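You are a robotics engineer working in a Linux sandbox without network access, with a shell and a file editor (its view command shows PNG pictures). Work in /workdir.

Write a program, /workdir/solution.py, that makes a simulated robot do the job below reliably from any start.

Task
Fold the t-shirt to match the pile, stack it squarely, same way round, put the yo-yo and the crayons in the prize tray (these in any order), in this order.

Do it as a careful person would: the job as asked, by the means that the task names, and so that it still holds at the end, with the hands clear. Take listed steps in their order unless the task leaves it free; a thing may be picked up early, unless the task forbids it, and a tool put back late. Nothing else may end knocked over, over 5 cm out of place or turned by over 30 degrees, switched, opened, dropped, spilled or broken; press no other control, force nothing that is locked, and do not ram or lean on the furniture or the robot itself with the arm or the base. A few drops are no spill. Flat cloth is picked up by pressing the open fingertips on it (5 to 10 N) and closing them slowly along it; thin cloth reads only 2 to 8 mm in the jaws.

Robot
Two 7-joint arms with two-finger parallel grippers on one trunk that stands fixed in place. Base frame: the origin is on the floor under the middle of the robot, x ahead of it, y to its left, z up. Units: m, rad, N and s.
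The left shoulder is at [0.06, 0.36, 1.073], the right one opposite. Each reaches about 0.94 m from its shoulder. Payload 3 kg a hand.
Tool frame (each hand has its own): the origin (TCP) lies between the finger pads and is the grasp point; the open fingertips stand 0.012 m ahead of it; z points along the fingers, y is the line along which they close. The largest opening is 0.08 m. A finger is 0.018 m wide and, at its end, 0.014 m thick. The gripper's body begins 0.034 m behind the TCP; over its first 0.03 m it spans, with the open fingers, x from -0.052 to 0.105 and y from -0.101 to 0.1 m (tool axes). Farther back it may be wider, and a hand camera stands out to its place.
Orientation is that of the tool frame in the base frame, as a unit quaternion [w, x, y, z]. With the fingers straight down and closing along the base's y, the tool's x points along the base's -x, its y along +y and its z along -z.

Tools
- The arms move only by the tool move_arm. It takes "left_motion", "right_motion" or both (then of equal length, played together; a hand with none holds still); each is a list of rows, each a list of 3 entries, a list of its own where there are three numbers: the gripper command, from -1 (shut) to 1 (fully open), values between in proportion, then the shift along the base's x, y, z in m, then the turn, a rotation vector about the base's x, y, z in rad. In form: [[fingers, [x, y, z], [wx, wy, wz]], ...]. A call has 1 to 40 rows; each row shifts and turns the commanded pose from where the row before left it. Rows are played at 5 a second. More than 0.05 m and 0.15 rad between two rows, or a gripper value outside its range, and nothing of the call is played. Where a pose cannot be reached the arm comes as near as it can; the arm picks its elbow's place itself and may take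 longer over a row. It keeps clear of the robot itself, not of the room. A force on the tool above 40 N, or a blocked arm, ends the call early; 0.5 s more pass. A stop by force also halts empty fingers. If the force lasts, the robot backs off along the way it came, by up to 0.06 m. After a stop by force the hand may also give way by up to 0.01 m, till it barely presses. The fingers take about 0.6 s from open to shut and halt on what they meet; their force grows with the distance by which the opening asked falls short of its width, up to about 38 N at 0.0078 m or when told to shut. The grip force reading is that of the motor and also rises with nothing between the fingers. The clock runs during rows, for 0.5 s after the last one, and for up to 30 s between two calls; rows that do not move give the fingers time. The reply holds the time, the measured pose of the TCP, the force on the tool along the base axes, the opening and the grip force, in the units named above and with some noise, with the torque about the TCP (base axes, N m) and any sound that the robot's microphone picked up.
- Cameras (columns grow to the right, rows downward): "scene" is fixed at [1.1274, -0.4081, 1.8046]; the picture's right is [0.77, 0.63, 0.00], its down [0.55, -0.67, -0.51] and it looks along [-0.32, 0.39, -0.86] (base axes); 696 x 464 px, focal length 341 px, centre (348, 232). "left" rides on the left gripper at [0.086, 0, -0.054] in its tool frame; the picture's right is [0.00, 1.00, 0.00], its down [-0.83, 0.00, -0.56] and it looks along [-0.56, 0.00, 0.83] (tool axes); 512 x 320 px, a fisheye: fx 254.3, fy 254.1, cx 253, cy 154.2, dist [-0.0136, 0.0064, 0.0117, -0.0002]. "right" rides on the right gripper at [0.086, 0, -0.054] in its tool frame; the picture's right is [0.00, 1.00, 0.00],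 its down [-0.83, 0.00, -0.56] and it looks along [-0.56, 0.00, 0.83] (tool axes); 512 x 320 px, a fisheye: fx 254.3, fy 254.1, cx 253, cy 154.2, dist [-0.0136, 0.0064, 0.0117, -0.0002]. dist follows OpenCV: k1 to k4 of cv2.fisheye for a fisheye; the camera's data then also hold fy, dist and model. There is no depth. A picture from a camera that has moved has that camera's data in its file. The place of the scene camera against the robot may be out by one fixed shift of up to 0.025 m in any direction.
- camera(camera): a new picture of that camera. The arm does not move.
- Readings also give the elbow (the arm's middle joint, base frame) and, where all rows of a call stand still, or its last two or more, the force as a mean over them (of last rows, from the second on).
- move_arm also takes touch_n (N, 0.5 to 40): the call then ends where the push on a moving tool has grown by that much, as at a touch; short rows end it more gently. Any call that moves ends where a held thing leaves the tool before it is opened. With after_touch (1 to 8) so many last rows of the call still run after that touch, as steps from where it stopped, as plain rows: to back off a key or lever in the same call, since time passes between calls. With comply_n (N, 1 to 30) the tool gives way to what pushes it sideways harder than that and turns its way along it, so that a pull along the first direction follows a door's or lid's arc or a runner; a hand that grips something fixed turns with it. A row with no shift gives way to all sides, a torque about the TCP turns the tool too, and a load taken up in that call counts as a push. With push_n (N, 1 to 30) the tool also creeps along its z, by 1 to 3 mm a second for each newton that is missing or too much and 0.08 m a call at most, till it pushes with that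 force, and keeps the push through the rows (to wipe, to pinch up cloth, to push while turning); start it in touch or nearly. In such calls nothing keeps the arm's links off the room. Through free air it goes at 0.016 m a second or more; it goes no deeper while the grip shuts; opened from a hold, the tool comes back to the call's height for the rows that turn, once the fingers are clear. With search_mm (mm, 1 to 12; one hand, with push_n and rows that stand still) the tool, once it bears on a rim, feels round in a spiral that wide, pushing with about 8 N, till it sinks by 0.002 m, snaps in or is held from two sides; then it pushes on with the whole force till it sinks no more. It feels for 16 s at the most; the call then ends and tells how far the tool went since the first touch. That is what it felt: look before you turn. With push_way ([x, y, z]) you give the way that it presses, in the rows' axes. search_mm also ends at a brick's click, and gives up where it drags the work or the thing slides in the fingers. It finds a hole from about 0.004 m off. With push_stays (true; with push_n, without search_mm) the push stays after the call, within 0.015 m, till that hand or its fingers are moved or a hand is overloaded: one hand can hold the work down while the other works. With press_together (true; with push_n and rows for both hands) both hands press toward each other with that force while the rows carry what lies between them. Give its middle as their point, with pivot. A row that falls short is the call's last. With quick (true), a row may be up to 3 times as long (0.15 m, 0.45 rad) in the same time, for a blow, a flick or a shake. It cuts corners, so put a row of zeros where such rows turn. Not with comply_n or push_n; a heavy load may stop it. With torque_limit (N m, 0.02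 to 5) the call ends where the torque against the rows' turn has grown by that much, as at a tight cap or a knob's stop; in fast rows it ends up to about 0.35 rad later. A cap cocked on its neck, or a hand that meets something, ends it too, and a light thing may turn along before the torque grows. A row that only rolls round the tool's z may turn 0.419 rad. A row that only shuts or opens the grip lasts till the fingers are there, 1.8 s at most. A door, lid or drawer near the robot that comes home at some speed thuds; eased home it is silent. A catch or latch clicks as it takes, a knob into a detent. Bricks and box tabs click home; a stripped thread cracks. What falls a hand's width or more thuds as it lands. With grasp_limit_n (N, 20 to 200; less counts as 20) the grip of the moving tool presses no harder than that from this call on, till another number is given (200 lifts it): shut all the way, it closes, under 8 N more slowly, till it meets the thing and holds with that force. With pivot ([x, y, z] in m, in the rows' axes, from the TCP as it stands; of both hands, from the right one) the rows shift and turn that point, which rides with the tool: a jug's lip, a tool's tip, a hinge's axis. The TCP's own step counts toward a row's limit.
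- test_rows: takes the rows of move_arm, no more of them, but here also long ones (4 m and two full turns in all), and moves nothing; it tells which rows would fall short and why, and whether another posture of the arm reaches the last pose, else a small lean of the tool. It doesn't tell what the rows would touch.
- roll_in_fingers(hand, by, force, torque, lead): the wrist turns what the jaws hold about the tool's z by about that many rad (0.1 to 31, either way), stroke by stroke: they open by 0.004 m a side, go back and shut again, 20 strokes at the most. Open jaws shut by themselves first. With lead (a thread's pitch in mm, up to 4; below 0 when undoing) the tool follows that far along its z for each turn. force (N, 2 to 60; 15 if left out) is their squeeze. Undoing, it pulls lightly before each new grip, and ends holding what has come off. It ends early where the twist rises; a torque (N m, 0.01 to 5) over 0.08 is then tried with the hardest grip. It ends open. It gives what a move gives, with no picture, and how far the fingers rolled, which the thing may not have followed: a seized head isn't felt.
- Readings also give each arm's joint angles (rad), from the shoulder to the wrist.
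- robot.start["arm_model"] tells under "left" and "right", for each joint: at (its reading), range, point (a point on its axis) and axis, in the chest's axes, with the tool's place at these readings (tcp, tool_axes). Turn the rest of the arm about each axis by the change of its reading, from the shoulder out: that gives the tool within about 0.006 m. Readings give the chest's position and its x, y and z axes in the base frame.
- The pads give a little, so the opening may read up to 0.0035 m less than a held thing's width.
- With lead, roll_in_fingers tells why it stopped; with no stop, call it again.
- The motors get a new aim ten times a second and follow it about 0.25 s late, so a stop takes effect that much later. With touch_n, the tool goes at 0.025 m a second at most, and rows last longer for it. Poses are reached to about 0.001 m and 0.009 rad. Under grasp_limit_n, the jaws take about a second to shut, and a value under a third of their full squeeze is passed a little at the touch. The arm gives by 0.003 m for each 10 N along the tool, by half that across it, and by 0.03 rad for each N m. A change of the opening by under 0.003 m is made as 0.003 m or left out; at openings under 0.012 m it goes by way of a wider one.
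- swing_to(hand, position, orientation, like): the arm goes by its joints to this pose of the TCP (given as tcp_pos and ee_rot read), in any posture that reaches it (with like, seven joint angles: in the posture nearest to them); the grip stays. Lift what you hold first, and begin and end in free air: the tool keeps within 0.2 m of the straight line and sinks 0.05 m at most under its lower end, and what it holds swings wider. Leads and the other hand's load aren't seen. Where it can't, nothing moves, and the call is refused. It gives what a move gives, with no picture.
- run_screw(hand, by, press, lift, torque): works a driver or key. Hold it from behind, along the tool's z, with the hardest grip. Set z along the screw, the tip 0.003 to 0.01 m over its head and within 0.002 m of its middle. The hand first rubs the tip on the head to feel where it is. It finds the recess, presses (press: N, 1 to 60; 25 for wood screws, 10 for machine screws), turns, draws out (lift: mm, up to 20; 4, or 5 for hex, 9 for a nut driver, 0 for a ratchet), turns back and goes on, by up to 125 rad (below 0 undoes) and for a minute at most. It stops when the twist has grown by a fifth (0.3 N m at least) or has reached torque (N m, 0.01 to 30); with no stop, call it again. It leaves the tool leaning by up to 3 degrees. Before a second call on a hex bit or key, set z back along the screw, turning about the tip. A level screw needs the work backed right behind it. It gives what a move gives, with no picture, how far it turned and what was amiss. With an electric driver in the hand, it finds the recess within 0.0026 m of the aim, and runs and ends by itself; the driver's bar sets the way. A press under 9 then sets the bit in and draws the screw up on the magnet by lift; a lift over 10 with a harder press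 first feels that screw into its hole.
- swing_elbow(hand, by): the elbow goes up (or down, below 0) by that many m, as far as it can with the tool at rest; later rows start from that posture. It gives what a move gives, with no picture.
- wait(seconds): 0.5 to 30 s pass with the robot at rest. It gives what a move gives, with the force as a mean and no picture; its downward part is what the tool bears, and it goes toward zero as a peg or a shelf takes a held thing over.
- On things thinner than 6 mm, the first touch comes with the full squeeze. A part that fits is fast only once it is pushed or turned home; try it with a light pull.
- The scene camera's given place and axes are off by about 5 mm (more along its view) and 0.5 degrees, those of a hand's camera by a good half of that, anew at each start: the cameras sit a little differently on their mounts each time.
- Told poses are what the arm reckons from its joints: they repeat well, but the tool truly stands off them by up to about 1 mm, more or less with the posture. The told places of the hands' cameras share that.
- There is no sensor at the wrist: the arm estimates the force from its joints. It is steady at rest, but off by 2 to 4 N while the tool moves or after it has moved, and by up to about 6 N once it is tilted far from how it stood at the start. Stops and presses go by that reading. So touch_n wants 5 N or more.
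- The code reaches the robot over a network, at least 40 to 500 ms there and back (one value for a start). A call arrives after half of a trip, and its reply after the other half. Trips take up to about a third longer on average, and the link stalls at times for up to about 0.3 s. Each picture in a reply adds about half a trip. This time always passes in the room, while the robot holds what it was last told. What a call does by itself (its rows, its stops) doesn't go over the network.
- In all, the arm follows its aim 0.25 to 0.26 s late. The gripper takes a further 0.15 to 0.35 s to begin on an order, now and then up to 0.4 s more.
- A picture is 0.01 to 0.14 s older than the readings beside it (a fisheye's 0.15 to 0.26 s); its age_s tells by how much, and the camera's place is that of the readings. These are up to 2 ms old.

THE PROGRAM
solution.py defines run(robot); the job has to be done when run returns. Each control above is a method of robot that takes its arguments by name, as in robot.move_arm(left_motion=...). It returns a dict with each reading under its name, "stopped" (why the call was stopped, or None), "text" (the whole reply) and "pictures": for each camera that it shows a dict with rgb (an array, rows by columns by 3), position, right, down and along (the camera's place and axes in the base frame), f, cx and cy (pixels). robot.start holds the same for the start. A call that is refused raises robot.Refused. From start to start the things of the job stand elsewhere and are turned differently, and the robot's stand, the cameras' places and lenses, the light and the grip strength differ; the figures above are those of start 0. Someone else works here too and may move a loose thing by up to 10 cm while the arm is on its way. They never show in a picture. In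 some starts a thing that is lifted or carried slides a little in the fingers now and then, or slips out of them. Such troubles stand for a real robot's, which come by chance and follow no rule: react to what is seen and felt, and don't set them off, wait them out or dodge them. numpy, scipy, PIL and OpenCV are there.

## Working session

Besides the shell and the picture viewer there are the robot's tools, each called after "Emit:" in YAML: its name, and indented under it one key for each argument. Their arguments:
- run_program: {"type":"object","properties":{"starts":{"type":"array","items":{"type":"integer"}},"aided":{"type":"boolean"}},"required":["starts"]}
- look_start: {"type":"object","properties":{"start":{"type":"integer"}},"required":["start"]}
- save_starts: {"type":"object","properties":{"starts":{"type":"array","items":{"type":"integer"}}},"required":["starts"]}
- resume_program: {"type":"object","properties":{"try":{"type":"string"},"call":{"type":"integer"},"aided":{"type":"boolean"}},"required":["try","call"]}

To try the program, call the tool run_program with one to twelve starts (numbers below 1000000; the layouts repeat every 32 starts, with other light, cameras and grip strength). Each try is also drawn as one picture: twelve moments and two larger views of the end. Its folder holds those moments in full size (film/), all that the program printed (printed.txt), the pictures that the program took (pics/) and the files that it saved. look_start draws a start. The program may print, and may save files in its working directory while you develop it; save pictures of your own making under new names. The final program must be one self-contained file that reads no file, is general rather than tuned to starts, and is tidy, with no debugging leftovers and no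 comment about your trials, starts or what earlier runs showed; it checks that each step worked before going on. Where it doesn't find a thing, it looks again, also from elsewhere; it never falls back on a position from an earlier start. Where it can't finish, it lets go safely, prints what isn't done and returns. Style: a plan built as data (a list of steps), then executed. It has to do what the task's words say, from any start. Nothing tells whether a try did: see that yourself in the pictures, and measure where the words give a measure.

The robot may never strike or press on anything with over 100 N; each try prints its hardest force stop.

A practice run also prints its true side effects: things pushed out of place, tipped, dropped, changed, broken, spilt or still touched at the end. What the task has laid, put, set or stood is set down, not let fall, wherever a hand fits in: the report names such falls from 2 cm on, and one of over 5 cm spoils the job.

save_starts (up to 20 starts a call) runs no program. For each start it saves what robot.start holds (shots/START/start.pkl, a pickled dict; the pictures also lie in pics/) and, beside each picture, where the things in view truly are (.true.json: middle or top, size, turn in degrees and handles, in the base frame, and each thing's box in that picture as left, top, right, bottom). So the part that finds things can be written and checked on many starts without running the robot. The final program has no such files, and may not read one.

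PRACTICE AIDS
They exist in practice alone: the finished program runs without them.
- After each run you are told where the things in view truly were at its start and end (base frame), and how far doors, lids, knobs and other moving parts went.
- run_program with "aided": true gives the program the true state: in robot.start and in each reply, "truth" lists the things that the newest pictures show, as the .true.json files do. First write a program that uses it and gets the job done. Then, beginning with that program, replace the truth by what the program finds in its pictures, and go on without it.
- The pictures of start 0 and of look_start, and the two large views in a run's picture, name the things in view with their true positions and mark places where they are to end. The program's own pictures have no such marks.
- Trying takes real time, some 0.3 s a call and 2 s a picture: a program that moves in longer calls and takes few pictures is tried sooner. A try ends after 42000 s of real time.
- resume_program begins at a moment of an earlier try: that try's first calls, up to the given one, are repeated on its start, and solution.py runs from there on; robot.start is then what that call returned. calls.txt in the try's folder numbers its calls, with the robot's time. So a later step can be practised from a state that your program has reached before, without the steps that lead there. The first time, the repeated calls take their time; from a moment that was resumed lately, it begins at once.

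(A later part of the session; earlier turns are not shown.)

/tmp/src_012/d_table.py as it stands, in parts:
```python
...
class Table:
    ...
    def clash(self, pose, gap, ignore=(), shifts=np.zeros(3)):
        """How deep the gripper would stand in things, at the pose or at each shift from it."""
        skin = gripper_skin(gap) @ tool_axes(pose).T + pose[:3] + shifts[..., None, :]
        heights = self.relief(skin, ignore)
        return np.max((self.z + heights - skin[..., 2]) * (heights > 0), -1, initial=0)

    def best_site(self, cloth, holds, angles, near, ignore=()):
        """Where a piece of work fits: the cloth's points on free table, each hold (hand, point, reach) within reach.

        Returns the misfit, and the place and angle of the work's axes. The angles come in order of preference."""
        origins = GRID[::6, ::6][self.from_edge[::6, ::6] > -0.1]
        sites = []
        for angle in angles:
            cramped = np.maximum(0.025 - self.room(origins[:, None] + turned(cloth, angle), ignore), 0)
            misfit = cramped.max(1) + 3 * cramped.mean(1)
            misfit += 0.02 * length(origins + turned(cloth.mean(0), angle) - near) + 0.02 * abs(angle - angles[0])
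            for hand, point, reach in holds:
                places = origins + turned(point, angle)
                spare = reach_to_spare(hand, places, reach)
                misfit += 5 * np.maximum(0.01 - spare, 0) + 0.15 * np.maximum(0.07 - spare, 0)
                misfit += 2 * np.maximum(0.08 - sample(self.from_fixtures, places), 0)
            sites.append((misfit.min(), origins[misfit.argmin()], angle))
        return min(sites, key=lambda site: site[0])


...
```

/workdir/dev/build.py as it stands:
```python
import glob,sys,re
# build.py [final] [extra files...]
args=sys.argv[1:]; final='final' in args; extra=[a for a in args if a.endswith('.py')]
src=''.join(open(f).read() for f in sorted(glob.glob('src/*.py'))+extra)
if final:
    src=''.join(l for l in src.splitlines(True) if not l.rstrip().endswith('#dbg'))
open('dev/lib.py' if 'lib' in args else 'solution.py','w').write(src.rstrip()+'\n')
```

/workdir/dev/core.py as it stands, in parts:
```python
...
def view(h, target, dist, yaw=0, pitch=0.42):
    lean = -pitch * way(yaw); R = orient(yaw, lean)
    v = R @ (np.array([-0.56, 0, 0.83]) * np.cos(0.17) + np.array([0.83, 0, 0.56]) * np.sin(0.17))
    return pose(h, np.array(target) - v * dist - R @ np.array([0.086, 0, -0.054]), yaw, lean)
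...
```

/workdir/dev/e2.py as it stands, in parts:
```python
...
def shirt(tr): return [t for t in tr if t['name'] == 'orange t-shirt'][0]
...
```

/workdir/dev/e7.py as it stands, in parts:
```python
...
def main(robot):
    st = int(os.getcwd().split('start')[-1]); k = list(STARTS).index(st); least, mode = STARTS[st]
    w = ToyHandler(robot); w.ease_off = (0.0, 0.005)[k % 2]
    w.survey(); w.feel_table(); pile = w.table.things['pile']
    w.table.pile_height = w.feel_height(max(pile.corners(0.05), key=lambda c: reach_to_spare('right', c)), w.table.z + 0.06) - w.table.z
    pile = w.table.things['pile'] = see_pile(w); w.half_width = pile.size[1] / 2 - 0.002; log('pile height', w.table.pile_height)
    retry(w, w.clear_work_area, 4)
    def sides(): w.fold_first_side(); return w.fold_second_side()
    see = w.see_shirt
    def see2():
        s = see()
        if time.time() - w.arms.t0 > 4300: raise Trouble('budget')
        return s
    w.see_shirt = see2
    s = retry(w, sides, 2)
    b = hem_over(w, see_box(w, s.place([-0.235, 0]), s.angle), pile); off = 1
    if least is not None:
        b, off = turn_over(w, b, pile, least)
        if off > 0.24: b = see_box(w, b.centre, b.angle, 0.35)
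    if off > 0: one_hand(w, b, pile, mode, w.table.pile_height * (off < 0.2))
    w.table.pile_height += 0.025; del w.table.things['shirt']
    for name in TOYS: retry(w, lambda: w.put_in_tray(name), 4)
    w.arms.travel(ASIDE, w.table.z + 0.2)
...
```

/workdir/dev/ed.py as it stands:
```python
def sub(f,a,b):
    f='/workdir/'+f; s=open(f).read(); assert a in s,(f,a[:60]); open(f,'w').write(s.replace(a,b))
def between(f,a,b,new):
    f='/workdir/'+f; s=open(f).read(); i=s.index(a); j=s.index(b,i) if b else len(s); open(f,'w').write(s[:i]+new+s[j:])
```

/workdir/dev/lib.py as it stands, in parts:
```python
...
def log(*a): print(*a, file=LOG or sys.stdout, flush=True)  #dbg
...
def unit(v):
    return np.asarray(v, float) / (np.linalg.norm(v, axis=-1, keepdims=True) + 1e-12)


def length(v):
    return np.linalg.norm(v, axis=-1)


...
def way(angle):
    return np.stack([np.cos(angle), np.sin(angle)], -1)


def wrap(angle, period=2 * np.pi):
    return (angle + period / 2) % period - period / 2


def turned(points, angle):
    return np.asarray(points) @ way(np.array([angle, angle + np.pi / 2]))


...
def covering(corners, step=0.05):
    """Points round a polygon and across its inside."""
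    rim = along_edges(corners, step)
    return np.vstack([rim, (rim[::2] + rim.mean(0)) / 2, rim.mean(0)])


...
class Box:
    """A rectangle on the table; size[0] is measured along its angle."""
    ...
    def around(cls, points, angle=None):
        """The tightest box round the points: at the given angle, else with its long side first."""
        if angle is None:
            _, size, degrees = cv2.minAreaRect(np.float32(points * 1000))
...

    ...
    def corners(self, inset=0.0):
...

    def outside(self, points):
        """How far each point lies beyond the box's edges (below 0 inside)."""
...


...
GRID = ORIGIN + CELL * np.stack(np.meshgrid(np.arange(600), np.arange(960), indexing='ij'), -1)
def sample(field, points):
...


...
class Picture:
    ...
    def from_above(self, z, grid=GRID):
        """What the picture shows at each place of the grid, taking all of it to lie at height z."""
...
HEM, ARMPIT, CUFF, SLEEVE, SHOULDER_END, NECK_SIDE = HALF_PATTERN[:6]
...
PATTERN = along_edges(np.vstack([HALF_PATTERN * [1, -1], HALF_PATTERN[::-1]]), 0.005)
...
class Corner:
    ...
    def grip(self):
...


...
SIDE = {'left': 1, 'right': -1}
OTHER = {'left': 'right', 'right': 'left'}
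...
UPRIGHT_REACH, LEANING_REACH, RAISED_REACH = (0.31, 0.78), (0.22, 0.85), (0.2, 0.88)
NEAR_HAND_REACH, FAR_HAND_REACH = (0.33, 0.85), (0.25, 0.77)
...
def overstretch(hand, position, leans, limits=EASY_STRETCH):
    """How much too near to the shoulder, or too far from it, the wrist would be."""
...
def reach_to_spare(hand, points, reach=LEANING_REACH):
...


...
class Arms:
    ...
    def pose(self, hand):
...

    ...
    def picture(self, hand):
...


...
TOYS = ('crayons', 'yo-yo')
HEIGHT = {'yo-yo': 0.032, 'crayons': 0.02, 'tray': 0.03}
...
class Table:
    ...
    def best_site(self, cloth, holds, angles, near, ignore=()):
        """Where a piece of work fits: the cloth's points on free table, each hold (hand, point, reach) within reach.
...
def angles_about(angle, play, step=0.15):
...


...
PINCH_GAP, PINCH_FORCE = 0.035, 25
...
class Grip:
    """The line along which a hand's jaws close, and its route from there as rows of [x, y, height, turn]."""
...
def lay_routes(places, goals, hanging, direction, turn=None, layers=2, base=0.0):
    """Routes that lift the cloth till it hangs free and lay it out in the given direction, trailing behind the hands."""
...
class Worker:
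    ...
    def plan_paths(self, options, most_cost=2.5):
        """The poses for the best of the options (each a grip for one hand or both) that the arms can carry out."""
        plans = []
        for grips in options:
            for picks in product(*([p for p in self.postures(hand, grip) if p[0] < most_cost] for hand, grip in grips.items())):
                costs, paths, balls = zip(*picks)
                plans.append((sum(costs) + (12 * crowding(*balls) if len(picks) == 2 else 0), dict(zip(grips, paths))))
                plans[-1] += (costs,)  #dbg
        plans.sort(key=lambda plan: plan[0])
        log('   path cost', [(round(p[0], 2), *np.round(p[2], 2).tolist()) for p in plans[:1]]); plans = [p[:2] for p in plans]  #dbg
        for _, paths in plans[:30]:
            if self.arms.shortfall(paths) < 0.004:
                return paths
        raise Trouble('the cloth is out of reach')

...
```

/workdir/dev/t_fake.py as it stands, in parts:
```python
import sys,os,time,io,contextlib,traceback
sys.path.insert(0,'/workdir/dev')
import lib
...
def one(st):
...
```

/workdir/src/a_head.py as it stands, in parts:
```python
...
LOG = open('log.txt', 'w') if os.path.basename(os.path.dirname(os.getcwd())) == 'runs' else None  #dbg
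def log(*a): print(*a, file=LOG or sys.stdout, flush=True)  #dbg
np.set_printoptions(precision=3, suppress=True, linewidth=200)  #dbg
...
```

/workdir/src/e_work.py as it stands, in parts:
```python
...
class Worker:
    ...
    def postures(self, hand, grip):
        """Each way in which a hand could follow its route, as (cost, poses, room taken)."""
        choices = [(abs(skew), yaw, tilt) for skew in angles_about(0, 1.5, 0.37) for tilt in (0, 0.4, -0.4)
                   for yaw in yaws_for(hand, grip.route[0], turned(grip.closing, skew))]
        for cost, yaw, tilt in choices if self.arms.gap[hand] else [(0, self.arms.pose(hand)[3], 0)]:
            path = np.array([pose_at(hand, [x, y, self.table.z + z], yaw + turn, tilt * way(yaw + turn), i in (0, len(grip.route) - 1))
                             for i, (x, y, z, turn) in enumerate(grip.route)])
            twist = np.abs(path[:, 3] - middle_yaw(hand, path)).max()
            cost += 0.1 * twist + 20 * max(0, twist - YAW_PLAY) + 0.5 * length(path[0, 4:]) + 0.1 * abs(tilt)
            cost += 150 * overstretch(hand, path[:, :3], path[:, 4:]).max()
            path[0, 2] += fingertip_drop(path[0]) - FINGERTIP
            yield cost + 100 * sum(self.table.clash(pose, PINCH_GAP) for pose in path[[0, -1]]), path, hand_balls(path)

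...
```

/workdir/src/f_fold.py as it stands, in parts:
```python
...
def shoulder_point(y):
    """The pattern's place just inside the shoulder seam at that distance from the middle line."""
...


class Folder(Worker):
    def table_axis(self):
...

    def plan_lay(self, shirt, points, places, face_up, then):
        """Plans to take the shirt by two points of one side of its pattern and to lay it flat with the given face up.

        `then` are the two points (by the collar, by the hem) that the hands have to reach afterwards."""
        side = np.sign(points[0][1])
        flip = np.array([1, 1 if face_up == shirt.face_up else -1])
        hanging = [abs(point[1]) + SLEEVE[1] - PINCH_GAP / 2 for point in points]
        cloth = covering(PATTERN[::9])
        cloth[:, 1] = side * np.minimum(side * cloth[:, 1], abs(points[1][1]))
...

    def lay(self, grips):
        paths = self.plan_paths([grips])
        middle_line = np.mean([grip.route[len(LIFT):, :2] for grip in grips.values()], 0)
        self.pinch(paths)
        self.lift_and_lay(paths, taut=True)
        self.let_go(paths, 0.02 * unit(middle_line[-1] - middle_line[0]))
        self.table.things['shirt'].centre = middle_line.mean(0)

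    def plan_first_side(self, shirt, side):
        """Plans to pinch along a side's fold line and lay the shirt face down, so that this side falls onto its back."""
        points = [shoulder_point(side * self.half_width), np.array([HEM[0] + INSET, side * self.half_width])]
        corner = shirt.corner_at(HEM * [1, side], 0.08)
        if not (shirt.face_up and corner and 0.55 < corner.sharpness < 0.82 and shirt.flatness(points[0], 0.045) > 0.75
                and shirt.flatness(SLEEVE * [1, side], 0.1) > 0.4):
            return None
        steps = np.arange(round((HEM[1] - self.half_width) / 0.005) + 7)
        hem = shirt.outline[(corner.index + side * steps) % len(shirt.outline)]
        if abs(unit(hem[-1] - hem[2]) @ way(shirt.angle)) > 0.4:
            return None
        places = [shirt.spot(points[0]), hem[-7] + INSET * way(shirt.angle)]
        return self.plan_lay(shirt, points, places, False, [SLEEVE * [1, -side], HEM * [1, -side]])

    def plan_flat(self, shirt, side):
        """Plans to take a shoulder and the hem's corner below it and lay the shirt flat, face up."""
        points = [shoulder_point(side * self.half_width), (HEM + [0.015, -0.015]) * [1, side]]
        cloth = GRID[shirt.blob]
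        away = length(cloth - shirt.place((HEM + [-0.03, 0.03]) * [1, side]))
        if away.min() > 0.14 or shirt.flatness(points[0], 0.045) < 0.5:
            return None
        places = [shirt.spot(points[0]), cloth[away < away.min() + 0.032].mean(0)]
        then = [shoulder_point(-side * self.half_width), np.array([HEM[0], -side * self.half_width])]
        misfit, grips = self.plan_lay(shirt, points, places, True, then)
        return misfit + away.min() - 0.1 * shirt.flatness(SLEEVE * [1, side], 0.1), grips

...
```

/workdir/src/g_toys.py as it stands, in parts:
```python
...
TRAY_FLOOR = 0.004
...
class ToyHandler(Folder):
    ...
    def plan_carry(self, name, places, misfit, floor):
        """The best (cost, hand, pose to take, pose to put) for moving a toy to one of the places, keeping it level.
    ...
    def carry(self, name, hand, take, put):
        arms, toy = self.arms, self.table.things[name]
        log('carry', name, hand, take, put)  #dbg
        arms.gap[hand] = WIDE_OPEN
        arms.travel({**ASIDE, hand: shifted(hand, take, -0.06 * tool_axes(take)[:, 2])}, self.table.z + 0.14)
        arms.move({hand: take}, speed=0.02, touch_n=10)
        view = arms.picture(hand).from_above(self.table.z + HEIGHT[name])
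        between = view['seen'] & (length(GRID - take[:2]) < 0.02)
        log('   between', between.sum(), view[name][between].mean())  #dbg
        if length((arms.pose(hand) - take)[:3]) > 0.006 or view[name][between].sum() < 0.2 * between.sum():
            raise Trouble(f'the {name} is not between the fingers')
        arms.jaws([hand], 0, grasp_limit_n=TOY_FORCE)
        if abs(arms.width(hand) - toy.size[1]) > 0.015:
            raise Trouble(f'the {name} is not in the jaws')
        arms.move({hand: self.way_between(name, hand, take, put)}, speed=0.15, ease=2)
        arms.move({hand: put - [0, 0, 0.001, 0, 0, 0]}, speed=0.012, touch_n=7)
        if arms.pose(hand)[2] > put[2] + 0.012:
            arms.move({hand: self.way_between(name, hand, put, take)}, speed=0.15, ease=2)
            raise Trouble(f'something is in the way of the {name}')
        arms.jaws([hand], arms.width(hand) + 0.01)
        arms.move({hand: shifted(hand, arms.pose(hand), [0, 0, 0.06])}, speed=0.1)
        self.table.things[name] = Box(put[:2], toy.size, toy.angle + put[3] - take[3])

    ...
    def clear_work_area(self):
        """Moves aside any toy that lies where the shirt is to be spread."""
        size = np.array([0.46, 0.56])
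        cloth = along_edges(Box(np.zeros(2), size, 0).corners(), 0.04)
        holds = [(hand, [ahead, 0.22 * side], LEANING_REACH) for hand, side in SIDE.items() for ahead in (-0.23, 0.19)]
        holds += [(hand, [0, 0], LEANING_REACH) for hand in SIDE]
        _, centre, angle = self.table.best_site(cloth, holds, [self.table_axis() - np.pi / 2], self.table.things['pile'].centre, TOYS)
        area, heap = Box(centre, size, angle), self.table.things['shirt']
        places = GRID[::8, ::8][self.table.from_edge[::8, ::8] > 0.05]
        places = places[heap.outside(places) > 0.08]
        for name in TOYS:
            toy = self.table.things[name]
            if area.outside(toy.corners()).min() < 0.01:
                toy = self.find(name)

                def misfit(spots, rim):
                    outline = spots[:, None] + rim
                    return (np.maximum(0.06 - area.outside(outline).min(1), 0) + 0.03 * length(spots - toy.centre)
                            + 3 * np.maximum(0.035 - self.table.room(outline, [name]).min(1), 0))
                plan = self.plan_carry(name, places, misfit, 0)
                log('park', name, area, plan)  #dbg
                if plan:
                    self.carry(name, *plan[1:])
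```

```bash
cd /workdir && cat > /tmp/ed3.py <<'E'
import sys; sys.path.insert(0,'/workdir/dev')
from ed import *
f='src/f_fold.py'
between(f,"    def plan_lay","    def lay(self",'''    def lay_site(self, hands, points, near, for_folding, ignore=()):
        """Where to lay the shirt that the hands hold by two points of one side, the first at the shoulder.

        They have to reach its other side as well, and for folding both have to reach both of its ends."""
        side = np.sign(points[0][1])
        cloth = covering(PATTERN[::9])
        cloth[:, 1] = side * np.minimum(side * cloth[:, 1], abs(points[1][1]))
        holds = []
        for hand, point, opposite in zip(hands, points, (SLEEVE, HEM) if for_folding else (NECK_SIDE, HEM - [0, 0.05])):
            holds += [(hand, point, UPRIGHT_REACH), (hand, opposite * [1, -side], LEANING_REACH),
                      (hand, [point[0], -side * (SLEEVE[1] + 0.035)], RAISED_REACH)]
        close_holds = [[hold for point in points for hold in ((hand, point, NEAR_HAND_REACH), (OTHER[hand], point * [1, -1], FAR_HAND_REACH))]
                       for hand in SIDE] if for_folding else [[]]
        angles = angles_about(self.table_axis() + np.pi * (hands[0] == 'right'), 0.6)
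        return min((self.table.best_site(cloth, holds + more, angles, near, ignore) for more in close_holds), key=lambda site: site[0])

    def plan_lay(self, shirt, points, places, face_up):
        """Plans to take the shirt by two points of one side of its pattern and to lay it flat with the given face up."""
        points = np.array(points) * [1, 1 if face_up == shirt.face_up else -1]
        side, hanging = np.sign(points[0, 1]), np.abs(points[:, 1]) + SLEEVE[1] - PINCH_GAP / 2
        points[1] = points[0] + unit(points[1] - points[0]) * length(places[1] - places[0])
        plans = []
        for hands in (('left', 'right'), ('right', 'left')):
            awkward = sum(10 * max(0, -reach_to_spare(hand, place)) for hand, place in zip(hands, places))
            awkward += 10 * max(0, SIDE[hands[0]] * (places[1] - places[0])[1] - 0.05)
            toward_robot = SIDE[hands[0]] == side
            if awkward < 0.5 and (face_up or toward_robot):
                misfit, neck, angle = self.lay_site(hands, points, shirt.middle, for_folding=not face_up)
                direction = turned([0, side], angle)
                routes = lay_routes(places, neck + turned(points, angle) - direction * PINCH_GAP / 2, hanging, direction)
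                plans.append((misfit + awkward, {hand: Grip(way(shirt.angle + np.pi / 2), route) for hand, route in zip(hands, routes)}))
                log('plan_lay', hands, misfit, neck, wrap(angle), direction)  #dbg
        return min(plans, key=lambda plan: plan[0], default=(np.inf, None))

''')
sub(f,"return self.plan_lay(shirt, points, places, False, [SLEEVE * [1, -side], HEM * [1, -side]])","return self.plan_lay(shirt, points, places, False)")
sub(f,"""        then = [shoulder_point(-side * self.half_width), np.array([HEM[0], -side * self.half_width])]
        misfit, grips = self.plan_lay(shirt, points, places, True, then)""","""        misfit, grips = self.plan_lay(shirt, points, places, True)""")
f='src/g_toys.py'
between(f,"        size = np.array([0.46, 0.56])","        places = GRID[::8","""        fold_line = np.array([[0, -self.half_width], [HEM[0], -self.half_width]])
        _, neck, angle = self.lay_site(('right', 'left'), fold_line, self.table.things['pile'].centre, True, TOYS)
        area, heap = Box.around(neck + turned(PATTERN, angle), angle), self.table.things['shirt']
""")
sub(f,"area.outside(toy.corners()).min() < 0.01","area.outside(toy.corners()).min() < 0.04")
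sub(f,"np.maximum(0.06 - area.outside(outline).min(1), 0)","np.maximum(0.11 - area.outside(outline).min(1), 0)")
sub(f,"between = view['seen'] & (length(GRID - take[:2]) < 0.02)\n        log('   between', between.sum(), view[name][between].mean())","between = view['seen'] & (length(GRID - take[:2]) < 0.02)\n        log('   between', between.sum(), view[name][between].sum())")
sub(f,"view = arms.picture(hand).from_above(self.table.z + HEIGHT[name])\n","view = arms.picture(hand).from_above(take[2])\n")
E
python3 /tmp/ed3.py; sed -i 's/k = list(STARTS).index(st); least, mode = STARTS\[st\]/k = (list(STARTS) + [st]).index(st); least, mode = STARTS.get(st, STARTS[24])/' dev/e7.py; python3 dev/build.py lib dev/e7.py && OMP_NUM_THREADS=1 python3 dev/t_fake.py 24 32 9 19 25 56 22 50 30 17 20 49 2>&1; for s in 32 9; do echo == $s; grep -E "offset|path cost|trouble|spread|draw_out|plan_lay|park" tmp/f_start$s/log.txt | sed 's/np.float64//g; s/array//g' | cut -c1-250 | tr '\n' ';' | sed 's/   path cost//g'; echo; done
```

```text
24 22s sim380 yl17 diag flat side strip bundle turned one cl17 cr21 yl17 yr21 toys2 off[0.013 0.013] 
32 8s sim102 one one!pile+edge toys0 off[-0.037  0.047] trouble the cloth is out of reach
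9 25s sim383 cl17 yl17 diag flat side!pile strip!pile bundle!pile turned cl17 cr21 yl17 yr21 toys2 off[0.013 0.002] 
19 25s sim403 cl17 yl17 diag flat side strip bundle turned one cl17 cr21 yl17 yr21 toys2 off[0.013 0.014] 
25 22s sim376 yl17 diag flat side strip bundle turned one cl17 cr21 yl17 yr21 toys2 off[0.013 0.014] 
56 23s sim383 yl17 diag flat side strip bundle turned one cl17 cr21 yl17 yr21 toys2 off[0.004 0.011] 
22 20s sim364 yl17 diag flat side strip bundle turned one cl17 cr21 yr21 toys2 off[0.005 0.012] 
50 21s sim357 yl17 diag flat side strip bundle turned one cl17 cr21 yr21 toys2 off[0.005 0.012] 
30 22s sim384 yl17 diag flat side strip bundle turned one cl17 cr21 yl17 yr21 toys2 off[0.005 0.012] 
17 24s sim378 cl17 yl17 diag flat side strip bundle one cl17 cr21 yl17 yr21 toys2 off[0.016 0.001] 
20 20s sim334 yl17 diag flat side strip bundle one cl17 cr21 yr21 toys2 off[ 0.016 -0.002] 
49 21s sim329 cl17 yr17 diag flat side strip bundle one cr21 yr21 toys2 off[ 0.017 -0.001] 
== 32
draw_out right [0.297 0.258] 0.011804994594340656 [ 0.565 -0.315] 5.0123889803846895; [((0.16), 0.16)];spread 0.4942572517886176 0.010477393157947693 [0.625 0.06 ] 0.44999999999999996; [];trouble the cloth is out of reach;draw_out right [0.414 0.165] 0.006787681575640026 [ 0.565 -0.315] 5.0123889803846895; [((0.16), 0.16)];spread 0.4942572517886176 0.010477393157947693 [0.625 0.06 ] 0.44999999999999996; [];trouble the cloth is out of reach;trouble the cloth is out of reach;
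== 9
park crayons Box(centre=([ 0.501, -0.059]), size=([0.473, 0.528]), angle=(5.132694734230307)) ((0.0077346711156798175), 'left', ([ 0.683,  0.329,  0.765,  0.364, -0.   , -0.   ]), ([ 0.66 ,  0.42 ,  0.765,  0.424, -0.   , -0.   ]));park yo-yo Box(centre=([ 0.501, -0.059]), size=([0.473, 0.528]), angle=(5.132694734230307)) ((0.006613238423287846), 'left', ([ 0.601,  0.179,  0.765, -1.047, -0.   ,  0.   ]), ([ 0.54 ,  0.38 ,  0.765, -1.076, -0.   ,  0.   ]));draw_out right [0.334 0.299] 0.01457534962196691 [ 0.625 -0.27 ] 5.132694734230307; [((0.15), 0.15)];spread 0.4944355987717345 0.00612369556182275 [0.7   0.015] 0.12030575384561679; [((0.15), 0.05, 0.1)];plan_lay ('right', 'left') 0.05667348888415988 [ 0.595 -0.225] -1.1504905729492805 [-0.913 -0.408]; [((1.23), 0.09, 0.79)];plan_lay ('right', 'left') 0.08615593239336869 [ 0.58  -0.255] -1.1504905729492805 [-0.913 -0.408]; [((0.47), 0.43, 0.04)]; [((0.29), 0.01, 0.08)]; [((1.69), 1.02, 0.49)]; [((0.92), 0.45, 0.47)];offset 0.0;
```

```bash
cd /workdir && python3 - <<'E'
import sys; sys.path.insert(0,'/workdir/dev')
from ed import *
f='src/d_table.py'
sub(f,"misfit = cramped.max(1) + 3 * cramped.mean(1)","misfit = cramped.max(1) + 60 * cramped.max(1) ** 2 + 3 * cramped.mean(1)")
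sub(f,"misfit += 2 * np.maximum(0.08 - sample(self.from_fixtures, places), 0)","misfit += 2 * np.maximum(0.08 - sample(self.from_fixtures, places), 0) * (reach != RAISED_REACH)")
sub('src/e_work.py',"            path[0, 2] += fingertip","            DBG and log('     ', hand, round(yaw, 2), tilt, round(twist, 2), overstretch(hand, path[:, :3], path[:, 4:]).max(), [self.table.clash(pose, PINCH_GAP) for pose in path[[0, -1]]], cost)  #dbg\n            path[0, 2] += fingertip")
sub('src/a_head.py',"def log(*a)","DBG = os.environ.get('DBG')  #dbg\ndef log(*a)")
E
python3 dev/build.py lib dev/e7.py; DBG=1 OMP_NUM_THREADS=1 python3 dev/t_fake.py 32 9; grep -A70 -m1 spread tmp/f_start32/log.txt | sed 's/np.float64//g' | grep -E "spread|      (left|right)" | cut -c1-120 | sed -n '1,6p;44,48p'
```

```text
32 10s sim124 yl17 one one!pile+edge toys0 off[-0.037  0.047] trouble the cloth is out of reach
9 23s sim344 cl17 yr17 diag flat side strip bundle turned cl17 cr21 yr21 toys2 off[0.013 0.002] 
spread 0.4942572517886176 0.01253007892915643 [0.58 0.06] 0.44999999999999996
      left -1.43 0 0.89 0.0 [(-0.0), (-0.0)] 0.08866002633767606
      left -1.43 0.4 0.89 9.631928567566117e-06 [(-0.0), (0.008456728556772375)] 0.330104815622811
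      left -1.43 -0.4 0.89 0.0 [(-0.0), (-0.0)] 0.3286600263376761
      left -1.8 0 0.67 0.0 [(-0.0), (-0.0)] 0.4367697384188077
      left 1.35 0 3.66 0.0 [(-0.0), (-0.0)] 20.899677631027735
      left 0.05 0 2.37 0.0 [(-0.0), (-0.0)] 1.7166600263376761
      left -3.09 0 1.96 0.0 [(-0.0), (-0.0)] 1.675929003777787
      left 0.05 0.4 2.37 0.0 [(-0.0), (-0.0)] 1.956660026337676
      left -3.09 0.4 1.96 0.0 [(-0.0), (0.019572852146310216)] 1.915929003777787
      left 0.05 -0.4 2.37 0.0 [(-0.0), (-0.0)] 1.956660026337676
```

```bash
cd /workdir && grep -A90 -m1 spread tmp/f_start32/log.txt | sed 's/np.float64//g' | grep -E "      right|path cost" | head -3| cut -c1-160;  grep -E "^survey" tmp/f_start32/log.txt | sed 's/np.float64//g; s/array//g' | cut -c190-500
```

```text
      right 0.3 0 0.65 0.0 [(0.028900000000000037), (-0.0)] 0.06493040644998245
   path cost []
      right 1.78 0 1.55 0.0 [(-0.0), (-0.0)] 0.15503952004365307
6951513272827368)), 'tray': Box(centre=([ 0.664, -0.328]), size=([0.176, 0.126]), angle=(1.0121970231492585)), 'pile': Box(centre=([ 0.369, -0.436]), size=([0.255, 0.224]), angle=(0.029403289563508545)), 'shirt': Box(centre=([0.371, 0.248]), size=([0.184, 0.127]), angle=(2.7656316725002714))}
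```

```bash
cd /workdir && python3 - <<'E'
import sys; sys.path.insert(0,'/workdir/dev')
from ed import *
f='src/e_work.py'
sub(f,"        for cost, yaw, tilt in choices if self.arms.gap[hand] else [(0, self.arms.pose(hand)[3], 0)]:","        low = [0, len(grip.route) - 1]\n        if not self.arms.gap[hand]:\n            choices, low = [(0, self.arms.pose(hand)[3], 0)], low[1:]\n        for cost, yaw, tilt in choices:")
sub(f,"i in (0, len(grip.route) - 1))","i in low)")
sub(f,"for pose in path[[0, -1]]), path","for pose in path[low]), path")
E
python3 dev/build.py lib dev/e7.py; OMP_NUM_THREADS=1 python3 dev/t_fake.py 32 24; (OMP_NUM_THREADS=1 nice python3 dev/t_fake.py all > tmp/all.txt 2>&1 &) ; python3 dev/build.py dev/e7.py
```

```text
32 16s sim320 yl17 diag flat side strip bundle turned cl21 yl21 toys0 off[0.014 0.002] 
24 22s sim375 yl17 diag flat side strip bundle turned one cl17 cr21 yl17 yr21 toys2 off[0.013 0.013] 
```

```bash
cd /workdir && python3 - <<'E'
import sys; sys.path.insert(0,'/workdir/dev')
from ed import *
f='src/g_toys.py'
between(f,"            plan = (self.plan_carry","            log('plan'","""            plan = self.plan_carry(name, GRID[::2, ::2][tray.outside(GRID[::2, ::2]) < -0.02], in_tray, TRAY_FLOOR)
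            nearest = max(SIDE, key=lambda hand: reach_to_spare(hand, tray.centre))
            if (not plan or plan[0] > 0.06) and reach_to_spare(nearest, toy.centre, UPRIGHT_REACH) < 0:
                plan = self.plan_carry(name, GRID[::8, ::8][self.table.from_edge[::8, ::8] > 0.1], on_table, 0)
""")
E
pkill -f t_fake; python3 dev/build.py lib dev/e7.py; OMP_NUM_THREADS=1 python3 dev/t_fake.py 32 30; (OMP_NUM_THREADS=1 nice python3 dev/t_fake.py all > tmp/all.txt 2>&1 &) ; python3 dev/build.py dev/e7.py
```

```text
32 21s sim359 yl17 diag flat side strip bundle turned cl17 cr21 yl17 yr21 toys2 off[0.014 0.002] 
30 22s sim381 yl17 diag flat side strip bundle turned one cl17 cr21 yl17 yr21 toys2 off[0.004 0.012] 
```

Emit:
run_program:
  starts: [24,32,9,19,25,56,22,50,30,17,20,49]
  aided: true

```text
start 24: the program ran to its end; ended at 91 s after 71 calls; force stops 0; side effects: none; picture: runs/016_start24/film.png
truly, at the start (base frame, m): orange t-shirt middle [0.435, 0.237, 0.763], its own corners (two of the hem, then the upper outer ends) [[0.461, 0.183, 0.742], [0.413, 0.207, 0.738], [0.468, 0.248, 0.738], [0.289, 0.229, 0.744]], the middle of its top edge [0.395, 0.276, 0.738], 20% lying open; yo-yo middle [0.634, 0.146, 0.753], turned -92.0 degrees; tray top [0.759, -0.458, 0.741], turned -100.0 degrees; crayons middle [0.572, 0.358, 0.747], turned -52.0 degrees; pizza box leaflet middle [0.83, 0.209, 0.869], turned -87.0 degrees; folded orange t-shirt middle [0.478, -0.444, 0.768], turned -90.0 degrees; prize tray middle [0.759, -0.458, 0.752], turned -100.0 degrees; folded orange t-shirt middle [0.476, -0.455, 0.747], turned -93.0 degrees
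truly, at the end (base frame, m): orange t-shirt middle [0.435, 0.237, 0.763], its own corners (two of the hem, then the upper outer ends) [[0.461, 0.183, 0.742], [0.413, 0.207, 0.738], [0.468, 0.248, 0.738], [0.289, 0.229, 0.744]], the middle of its top edge [0.395, 0.276, 0.738], 20% lying open; yo-yo middle [0.66, 0.361, 0.753], turned -63.0 degrees; tray top [0.759, -0.458, 0.741], turned -100.0 degrees; crayons middle [0.572, 0.358, 0.747], turned -52.0 degrees
trouble the cloth is out of reach

start 32: the program ran to its end; ended at 78 s after 83 calls; force stops 0; side effects: none; picture: runs/016_start32/film.png
truly, at the start (base frame, m): orange t-shirt middle [0.416, 0.249, 0.764], its own corners (two of the hem, then the upper outer ends) [[0.433, 0.191, 0.743], [0.389, 0.223, 0.739], [0.45, 0.255, 0.739], [0.271, 0.264, 0.745]], the middle of its top edge [0.383, 0.293, 0.739], 21% lying open; yo-yo middle [0.646, 0.221, 0.754], turned -23.0 degrees; tray top [0.664, -0.328, 0.742], turned -122.0 degrees; crayons middle [0.645, 0.378, 0.748], turned 99.0 degrees
truly, at the end (base frame, m): orange t-shirt middle [0.416, 0.249, 0.764], its own corners (two of the hem, then the upper outer ends) [[0.433, 0.191, 0.743], [0.389, 0.223, 0.739], [0.45, 0.255, 0.739], [0.271, 0.264, 0.745]], the middle of its top edge [0.383, 0.293, 0.739], 21% lying open; yo-yo middle [0.539, 0.38, 0.754], turned -20.0 degrees; tray top [0.664, -0.328, 0.742], turned -122.0 degrees; crayons middle [0.645, 0.378, 0.748], turned 99.0 degrees
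trouble the cloth is out of reach

start 9: the program ran to its end; ended at 102 s after 96 calls; force stops 0; side effects: none; picture: runs/016_start9/film.png
truly, at the start (base frame, m): orange t-shirt middle [0.452, 0.266, 0.773], its own corners (two of the hem, then the upper outer ends) [[0.458, 0.207, 0.752], [0.421, 0.245, 0.748], [0.487, 0.266, 0.748], [0.312, 0.307, 0.754]], the middle of its top edge [0.427, 0.315, 0.748], 20% lying open; yo-yo middle [0.601, 0.178, 0.763], turned 102.0 degrees; tray top [0.707, -0.4, 0.751], turned -67.0 degrees; crayons middle [0.683, 0.329, 0.757], turned 21.0 degrees; pizza box leaflet middle [0.847, 0.248, 0.879], turned -93.0 degrees
truly, at the end (base frame, m): orange t-shirt middle [0.452, 0.266, 0.773], its own corners (two of the hem, then the upper outer ends) [[0.458, 0.207, 0.752], [0.421, 0.245, 0.748], [0.487, 0.266, 0.748], [0.312, 0.307, 0.754]], the middle of its top edge [0.427, 0.315, 0.748], 20% lying open; yo-yo middle [0.541, 0.44, 0.763], turned 99.0 degrees; tray top [0.707, -0.4, 0.751], turned -67.0 degrees; crayons middle [0.663, 0.44, 0.757], turned 7.0 degrees
trouble the cloth is out of reach

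start 19: the program ran to its end; ended at 98 s after 35 calls; force stops 0; side effects: none; picture: runs/016_start19/film.png
truly, at the start (base frame, m): orange t-shirt middle [0.467, 0.15, 0.769], its own corners (two of the hem, then the upper outer ends) [[0.486, 0.094, 0.748], [0.441, 0.123, 0.744], [0.501, 0.158, 0.743], [0.321, 0.16, 0.749]], the middle of its top edge [0.431, 0.193, 0.744], 20% lying open; yo-yo middle [0.658, 0.101, 0.758], turned -107.0 degrees; tray top [0.76, -0.482, 0.746], turned -118.0 degrees; crayons middle [0.692, 0.218, 0.752], turned -69.0 degrees; pizza box leaflet middle [0.854, 0.172, 0.875], turned -88.0 degrees
truly, at the end (base frame, m): orange t-shirt middle [0.467, 0.15, 0.769], its own corners (two of the hem, then the upper outer ends) [[0.486, 0.094, 0.748], [0.441, 0.123, 0.744], [0.501, 0.158, 0.743], [0.321, 0.16, 0.749]], the middle of its top edge [0.431, 0.193, 0.744], 20% lying open; yo-yo middle [0.658, 0.101, 0.758], turned -107.0 degrees; tray top [0.76, -0.482, 0.746], turned -118.0 degrees; crayons middle [0.692, 0.218, 0.752], turned -69.0 degrees; pizza box leaflet middle [0.854, 0.172, 0.875], turned -88.0 degrees
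trouble the crayons is not between the fingers

start 25: the program ran to its end; ended at 95 s after 68 calls; force stops 0; side effects: none; picture: runs/016_start25/film.png
truly, at the start (base frame, m): orange t-shirt middle [0.476, 0.149, 0.774], its own corners (two of the hem, then the upper outer ends) [[0.5, 0.095, 0.753], [0.453, 0.12, 0.75], [0.509, 0.16, 0.749], [0.33, 0.144, 0.755]], the middle of its top edge [0.436, 0.188, 0.75], 20% lying open; yo-yo middle [0.717, 0.103, 0.764], turned -106.0 degrees; tray top [0.806, -0.494, 0.752], turned -89.0 degrees; crayons middle [0.694, 0.315, 0.758], turned -134.0 degrees; folded orange t-shirt middle [0.518, -0.459, 0.779], turned -96.0 degrees; folded orange t-shirt middle [0.515, -0.474, 0.758], turned -99.0 degrees
truly, at the end (base frame, m): orange t-shirt middle [0.476, 0.149, 0.774], its own corners (two of the hem, then the upper outer ends) [[0.5, 0.095, 0.753], [0.453, 0.12, 0.75], [0.509, 0.16, 0.749], [0.33, 0.144, 0.755]], the middle of its top edge [0.436, 0.188, 0.75], 20% lying open; yo-yo middle [0.579, 0.32, 0.764], turned -102.0 degrees; tray top [0.806, -0.494, 0.752], turned -89.0 degrees; crayons middle [0.694, 0.315, 0.758], turned -134.0 degrees
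trouble the cloth is out of reach

start 56: the program ran to its end; ended at 78 s after 77 calls; force stops 0; side effects: none; picture: runs/016_start56/film.png
truly, at the start (base frame, m): orange t-shirt middle [0.435, 0.237, 0.77], its own corners (two of the hem, then the upper outer ends) [[0.461, 0.183, 0.749], [0.413, 0.207, 0.745], [0.468, 0.248, 0.745], [0.289, 0.229, 0.751]], the middle of its top edge [0.395, 0.276, 0.745], 20% lying open; yo-yo middle [0.634, 0.146, 0.76], turned -92.0 degrees; tray top [0.759, -0.458, 0.748], turned -100.0 degrees; crayons middle [0.572, 0.358, 0.754], turned -52.0 degrees; pizza box leaflet middle [0.83, 0.209, 0.876], turned -87.0 degrees; folded orange t-shirt middle [0.478, -0.444, 0.775], turned -90.0 degrees; prize tray middle [0.759, -0.458, 0.759], turned -100.0 degrees; folded orange t-shirt middle [0.476, -0.455, 0.754], turned -93.0 degrees
truly, at the end (base frame, m): orange t-shirt middle [0.435, 0.237, 0.77], its own corners (two of the hem, then the upper outer ends) [[0.461, 0.183, 0.749], [0.413, 0.207, 0.745], [0.468, 0.248, 0.745], [0.289, 0.229, 0.751]], the middle of its top edge [0.395, 0.276, 0.745], 20% lying open; yo-yo middle [0.643, 0.397, 0.76], turned -87.0 degrees; tray top [0.759, -0.458, 0.748], turned -100.0 degrees; crayons middle [0.572, 0.358, 0.754], turned -52.0 degrees
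trouble the cloth is out of reach

start 22: the program ran to its end; ended at 85 s after 53 calls; force stops 0; side effects: none; picture: runs/016_start22/film.png
truly, at the start (base frame, m): orange t-shirt middle [0.499, 0.168, 0.776], its own corners (two of the hem, then the upper outer ends) [[0.539, 0.123, 0.755], [0.486, 0.133, 0.751], [0.527, 0.188, 0.751], [0.361, 0.119, 0.757]], the middle of its top edge [0.45, 0.193, 0.751], 20% lying open; yo-yo middle [0.655, 0.089, 0.766], turned -77.0 degrees; tray top [0.711, -0.558, 0.754], turned -82.0 degrees; crayons middle [0.728, 0.307, 0.76], turned 108.0 degrees; folded orange t-shirt middle [0.465, -0.487, 0.781], turned -89.0 degrees; folded orange t-shirt middle [0.463, -0.494, 0.76], turned -92.0 degrees; pizza box leaflet middle [0.895, 0.161, 0.882], turned -91.0 degrees
truly, at the end (base frame, m): orange t-shirt middle [0.499, 0.168, 0.776], its own corners (two of the hem, then the upper outer ends) [[0.539, 0.123, 0.755], [0.486, 0.133, 0.751], [0.527, 0.188, 0.751], [0.361, 0.119, 0.757]], the middle of its top edge [0.45, 0.193, 0.751], 20% lying open; yo-yo middle [0.62, 0.32, 0.766], turned -74.0 degrees; tray top [0.711, -0.558, 0.754], turned -82.0 degrees; crayons middle [0.728, 0.307, 0.76], turned 108.0 degrees
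trouble the cloth is out of reach

start 50: the program ran to its end; ended at 88 s after 75 calls; force stops 0; side effects: none; picture: runs/016_start50/film.png
truly, at the start (base frame, m): orange t-shirt middle [0.437, 0.207, 0.771], its own corners (two of the hem, then the upper outer ends) [[0.466, 0.155, 0.75], [0.417, 0.176, 0.746], [0.47, 0.221, 0.745], [0.292, 0.19, 0.751]], the middle of its top edge [0.395, 0.243, 0.746], 20% lying open; yo-yo middle [0.66, 0.192, 0.76], turned 141.0 degrees; tray top [0.837, -0.47, 0.748], turned -88.0 degrees; crayons middle [0.57, 0.355, 0.754], turned -98.0 degrees; pizza box leaflet middle [0.827, 0.197, 0.877], turned -84.0 degrees
truly, at the end (base frame, m): orange t-shirt middle [0.437, 0.207, 0.771], its own corners (two of the hem, then the upper outer ends) [[0.466, 0.155, 0.75], [0.417, 0.176, 0.746], [0.47, 0.221, 0.745], [0.292, 0.19, 0.751]], the middle of its top edge [0.395, 0.243, 0.746], 20% lying open; yo-yo middle [0.659, 0.3, 0.76], turned 139.0 degrees; tray top [0.837, -0.47, 0.748], turned -88.0 degrees; crayons middle [0.57, 0.355, 0.754], turned -98.0 degrees
trouble the cloth is out of reach

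start 30: the program ran to its end; ended at 88 s after 77 calls; force stops 0; side effects: none; picture: runs/016_start30/film.png
truly, at the start (base frame, m): orange t-shirt middle [0.459, 0.268, 0.759], its own corners (two of the hem, then the upper outer ends) [[0.477, 0.211, 0.738], [0.433, 0.242, 0.734], [0.493, 0.275, 0.734], [0.313, 0.28, 0.74]], the middle of its top edge [0.424, 0.312, 0.734], 21% lying open; yo-yo middle [0.606, 0.137, 0.749], turned 4.0 degrees; tray top [0.678, -0.474, 0.737], turned -112.0 degrees; crayons middle [0.625, 0.374, 0.743], turned -97.0 degrees; pizza box leaflet middle [0.836, 0.195, 0.865], turned -93.0 degrees; folded orange t-shirt middle [0.395, -0.459, 0.764], turned -97.0 degrees; prize tray middle [0.678, -0.474, 0.748], turned -112.0 degrees
truly, at the end (base frame, m): orange t-shirt middle [0.459, 0.268, 0.759], its own corners (two of the hem, then the upper outer ends) [[0.477, 0.211, 0.738], [0.433, 0.242, 0.734], [0.493, 0.275, 0.734], [0.313, 0.28, 0.74]], the middle of its top edge [0.424, 0.312, 0.734], 21% lying open; yo-yo middle [0.821, -0.435, 0.749], turned 0.0 degrees; tray top [0.678, -0.474, 0.737], turned -112.0 degrees; crayons middle [0.625, 0.374, 0.743], turned -97.0 degrees
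trouble the cloth is out of reach

start 17: the program ran to its end; ended at 102 s after 84 calls; force stops 0; side effects: none; picture: runs/016_start17/film.png
truly, at the start (base frame, m): orange t-shirt middle [0.52, 0.259, 0.758], its own corners (two of the hem, then the upper outer ends) [[0.534, 0.201, 0.737], [0.492, 0.234, 0.733], [0.554, 0.263, 0.733], [0.375, 0.28, 0.739]], the middle of its top edge [0.488, 0.304, 0.733], 20% lying open; yo-yo middle [0.714, 0.144, 0.748], turned -6.0 degrees; tray top [0.724, -0.433, 0.736], turned -93.0 degrees; crayons middle [0.725, 0.237, 0.742], turned 76.0 degrees
truly, at the end (base frame, m): orange t-shirt middle [0.52, 0.259, 0.758], its own corners (two of the hem, then the upper outer ends) [[0.534, 0.201, 0.737], [0.492, 0.234, 0.733], [0.554, 0.263, 0.733], [0.375, 0.28, 0.739]], the middle of its top edge [0.488, 0.304, 0.733], 20% lying open; yo-yo middle [0.659, 0.38, 0.748], turned -5.0 degrees; tray top [0.724, -0.433, 0.736], turned -93.0 degrees; crayons middle [0.721, 0.32, 0.742], turned 40.0 degrees
trouble the cloth is out of reach

start 20: the program ran to its end; ended at 99 s after 77 calls; force stops 0; side effects: none; picture: runs/016_start20/film.png
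truly, at the start (base frame, m): orange t-shirt middle [0.414, 0.112, 0.775], its own corners (two of the hem, then the upper outer ends) [[0.428, 0.054, 0.755], [0.386, 0.088, 0.751], [0.449, 0.117, 0.75], [0.27, 0.134, 0.756]], the middle of its top edge [0.383, 0.158, 0.751], 21% lying open; yo-yo middle [0.592, 0.068, 0.765], turned 97.0 degrees; tray top [0.77, -0.476, 0.753], turned -80.0 degrees; crayons middle [0.654, 0.237, 0.759], turned -56.0 degrees; pizza box leaflet middle [0.817, 0.116, 0.882], turned -90.0 degrees
truly, at the end (base frame, m): orange t-shirt middle [0.414, 0.112, 0.775], its own corners (two of the hem, then the upper outer ends) [[0.428, 0.054, 0.755], [0.386, 0.088, 0.751], [0.449, 0.117, 0.75], [0.27, 0.134, 0.756]], the middle of its top edge [0.383, 0.158, 0.751], 21% lying open; yo-yo middle [0.539, 0.263, 0.765], turned 95.0 degrees; tray top [0.77, -0.476, 0.753], turned -80.0 degrees; crayons middle [0.654, 0.237, 0.759], turned -56.0 degrees
trouble the cloth is out of reach

start 49: the program ran to its end; ended at 145 s after 81 calls; force stops 0; side effects: none; picture: runs/016_start49/film.png
truly, at the start (base frame, m): orange t-shirt middle [0.559, 0.106, 0.764], its own corners (two of the hem, then the upper outer ends) [[0.573, 0.048, 0.743], [0.531, 0.081, 0.739], [0.593, 0.11, 0.738], [0.414, 0.126, 0.744]], the middle of its top edge [0.527, 0.151, 0.739], 20% lying open; yo-yo middle [0.753, -0.009, 0.753], turned -6.0 degrees; tray top [0.763, -0.587, 0.741], turned -93.0 degrees; crayons middle [0.764, 0.084, 0.747], turned 76.0 degrees; pizza box leaflet middle [0.932, 0.024, 0.87], turned -94.0 degrees; folded orange t-shirt middle [0.492, -0.642, 0.768], turned -95.0 degrees; prize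 tray middle [0.763, -0.587, 0.752], turned -93.0 degrees
truly, at the end (base frame, m): orange t-shirt middle [0.559, 0.106, 0.764], its own corners (two of the hem, then the upper outer ends) [[0.573, 0.048, 0.743], [0.531, 0.081, 0.739], [0.593, 0.11, 0.738], [0.414, 0.126, 0.744]], the middle of its top edge [0.527, 0.151, 0.739], 20% lying open; yo-yo middle [0.739, -0.741, 0.753], turned -2.0 degrees; tray top [0.763, -0.587, 0.741], turned -93.0 degrees; crayons middle [0.762, 0.24, 0.747], turned 8.0 degrees
trouble the cloth is out of reach
```

```bash
cd /workdir && grep -A8 -m1 draw_out runs/016_start24/log.txt | cut -c1-260; grep -hE "^pile" runs/016_start{24,25,22,30,49}/log.txt | sed 's/np.float64//g; s/array//g' | cut -c1-260; grep -h between runs/016_start*/log.txt | grep -v trouble | tr -d '\n'; echo; cat tmp/all.txt | wc -l
```

```text
draw_out right [0.303 0.22 ] 0.010577220474078655 [ 0.55 -0.3 ] 4.924807792151696
   path cost [(np.float64(0.16), 0.16)]
 28 test [array([ 3.023, -0.   ,  0.   ])] right hand would fall short: row 10, 11, 12, 13, 14 (row 10: the arm would meet the other arm; short by 0.102 m and 0.489 rad; another posture of the arm reaches the last
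 29 test [array([ 3.023,  0.397, -0.047])] right hand would fall short: row 10, 11, 12, 13, 14, 15, 16 (row 10: the arm would meet the other arm; short by 0.106 m and 0.559 rad; another posture of the arm reaches 
 30 test [array([ 3.393, -0.   , -0.   ])] right hand would fall short: row 10, 11, 12, 13, 14 (row 10: the arm would meet the other arm; short by 0.102 m and 0.489 rad; another posture of the arm reaches the last
 31 test [array([ 2.653, -0.   ,  0.   ])] right hand would fall short: row 10, 11, 12, 13, 14 (row 10: the arm would meet the other arm; short by 0.102 m and 0.489 rad; another posture of the arm reaches the last
 32 test [array([3.393, 0.387, 0.099])] right hand would fall short: row 10, 11, 12, 13, 14, 15, 16 (row 10: the arm would meet the other arm; short by 0.1 m and 0.489 rad; another posture of the arm reaches th
 33 test [array([ 2.653,  0.353, -0.188])] right hand would fall short: row 10, 11, 12, 13, 14, 15, 16 (row 10: the arm would meet the other arm; short by 0.112 m and 0.611 rad; another posture of the arm reaches 
 34 test [array([ 3.023, -0.397,  0.047])] right hand would fall short: row 10, 11, 12, 13 (row 10: the arm would meet the other arm; short by 0.079 m and 0.384 rad; another posture of the arm reaches the last pos
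pile Box(centre=([ 0.472, -0.447]), size=([0.225, 0.205]), angle=(0.0)) letters 1211 Box(centre=([ 0.425, -0.437]), size=([0.12, 0.09]), angle=(1.5707963267948966)) [-0.039  0.01 ]
pile height 0.040227905153719434
pile Box(centre=([ 0.517, -0.464]), size=([0.228, 0.206]), angle=(-0.1106571396119369)) letters 1246 Box(centre=([ 0.47 , -0.451]), size=([0.122, 0.091]), angle=(1.475844647079484)) [-0.04   0.009]
pile height 0.03831610485497039
pile Box(centre=([ 0.462, -0.487]), size=([0.22, 0.2 ]), angle=(0.0)) letters 1228 Box(centre=([ 0.415, -0.479]), size=([0.118, 0.09 ]), angle=(1.5707963267948966)) [-0.04   0.008]
pile height 0.03973119023346949
pile Box(centre=([ 0.389, -0.464]), size=([0.226, 0.205]), angle=(-0.13706624340365314)) letters 1250 Box(centre=([ 0.344, -0.451]), size=([0.122, 0.093]), angle=(1.463106481269526)) [-0.039  0.008]
pile height 0.039413979712687675
pile Box(centre=([ 0.493, -0.643]), size=([0.224, 0.204]), angle=(-0.10308177789120654)) letters 1217 Box(centre=([ 0.446, -0.631]), size=([0.12 , 0.091]), angle=(1.49948885702748)) [-0.04   0.008]
pile height 0.03979999439552806
   between 200 98   between 181 181   between 202 5   between 200 6   between 200 2   between 202 7   between 184 172   between 184 177   between 185 139   between 181 181   between 180 180   between 181 181   between 161 107   between 187 187   between 196 0   between 187 187   between 188 184   between 194 133   between 184 180
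26
```

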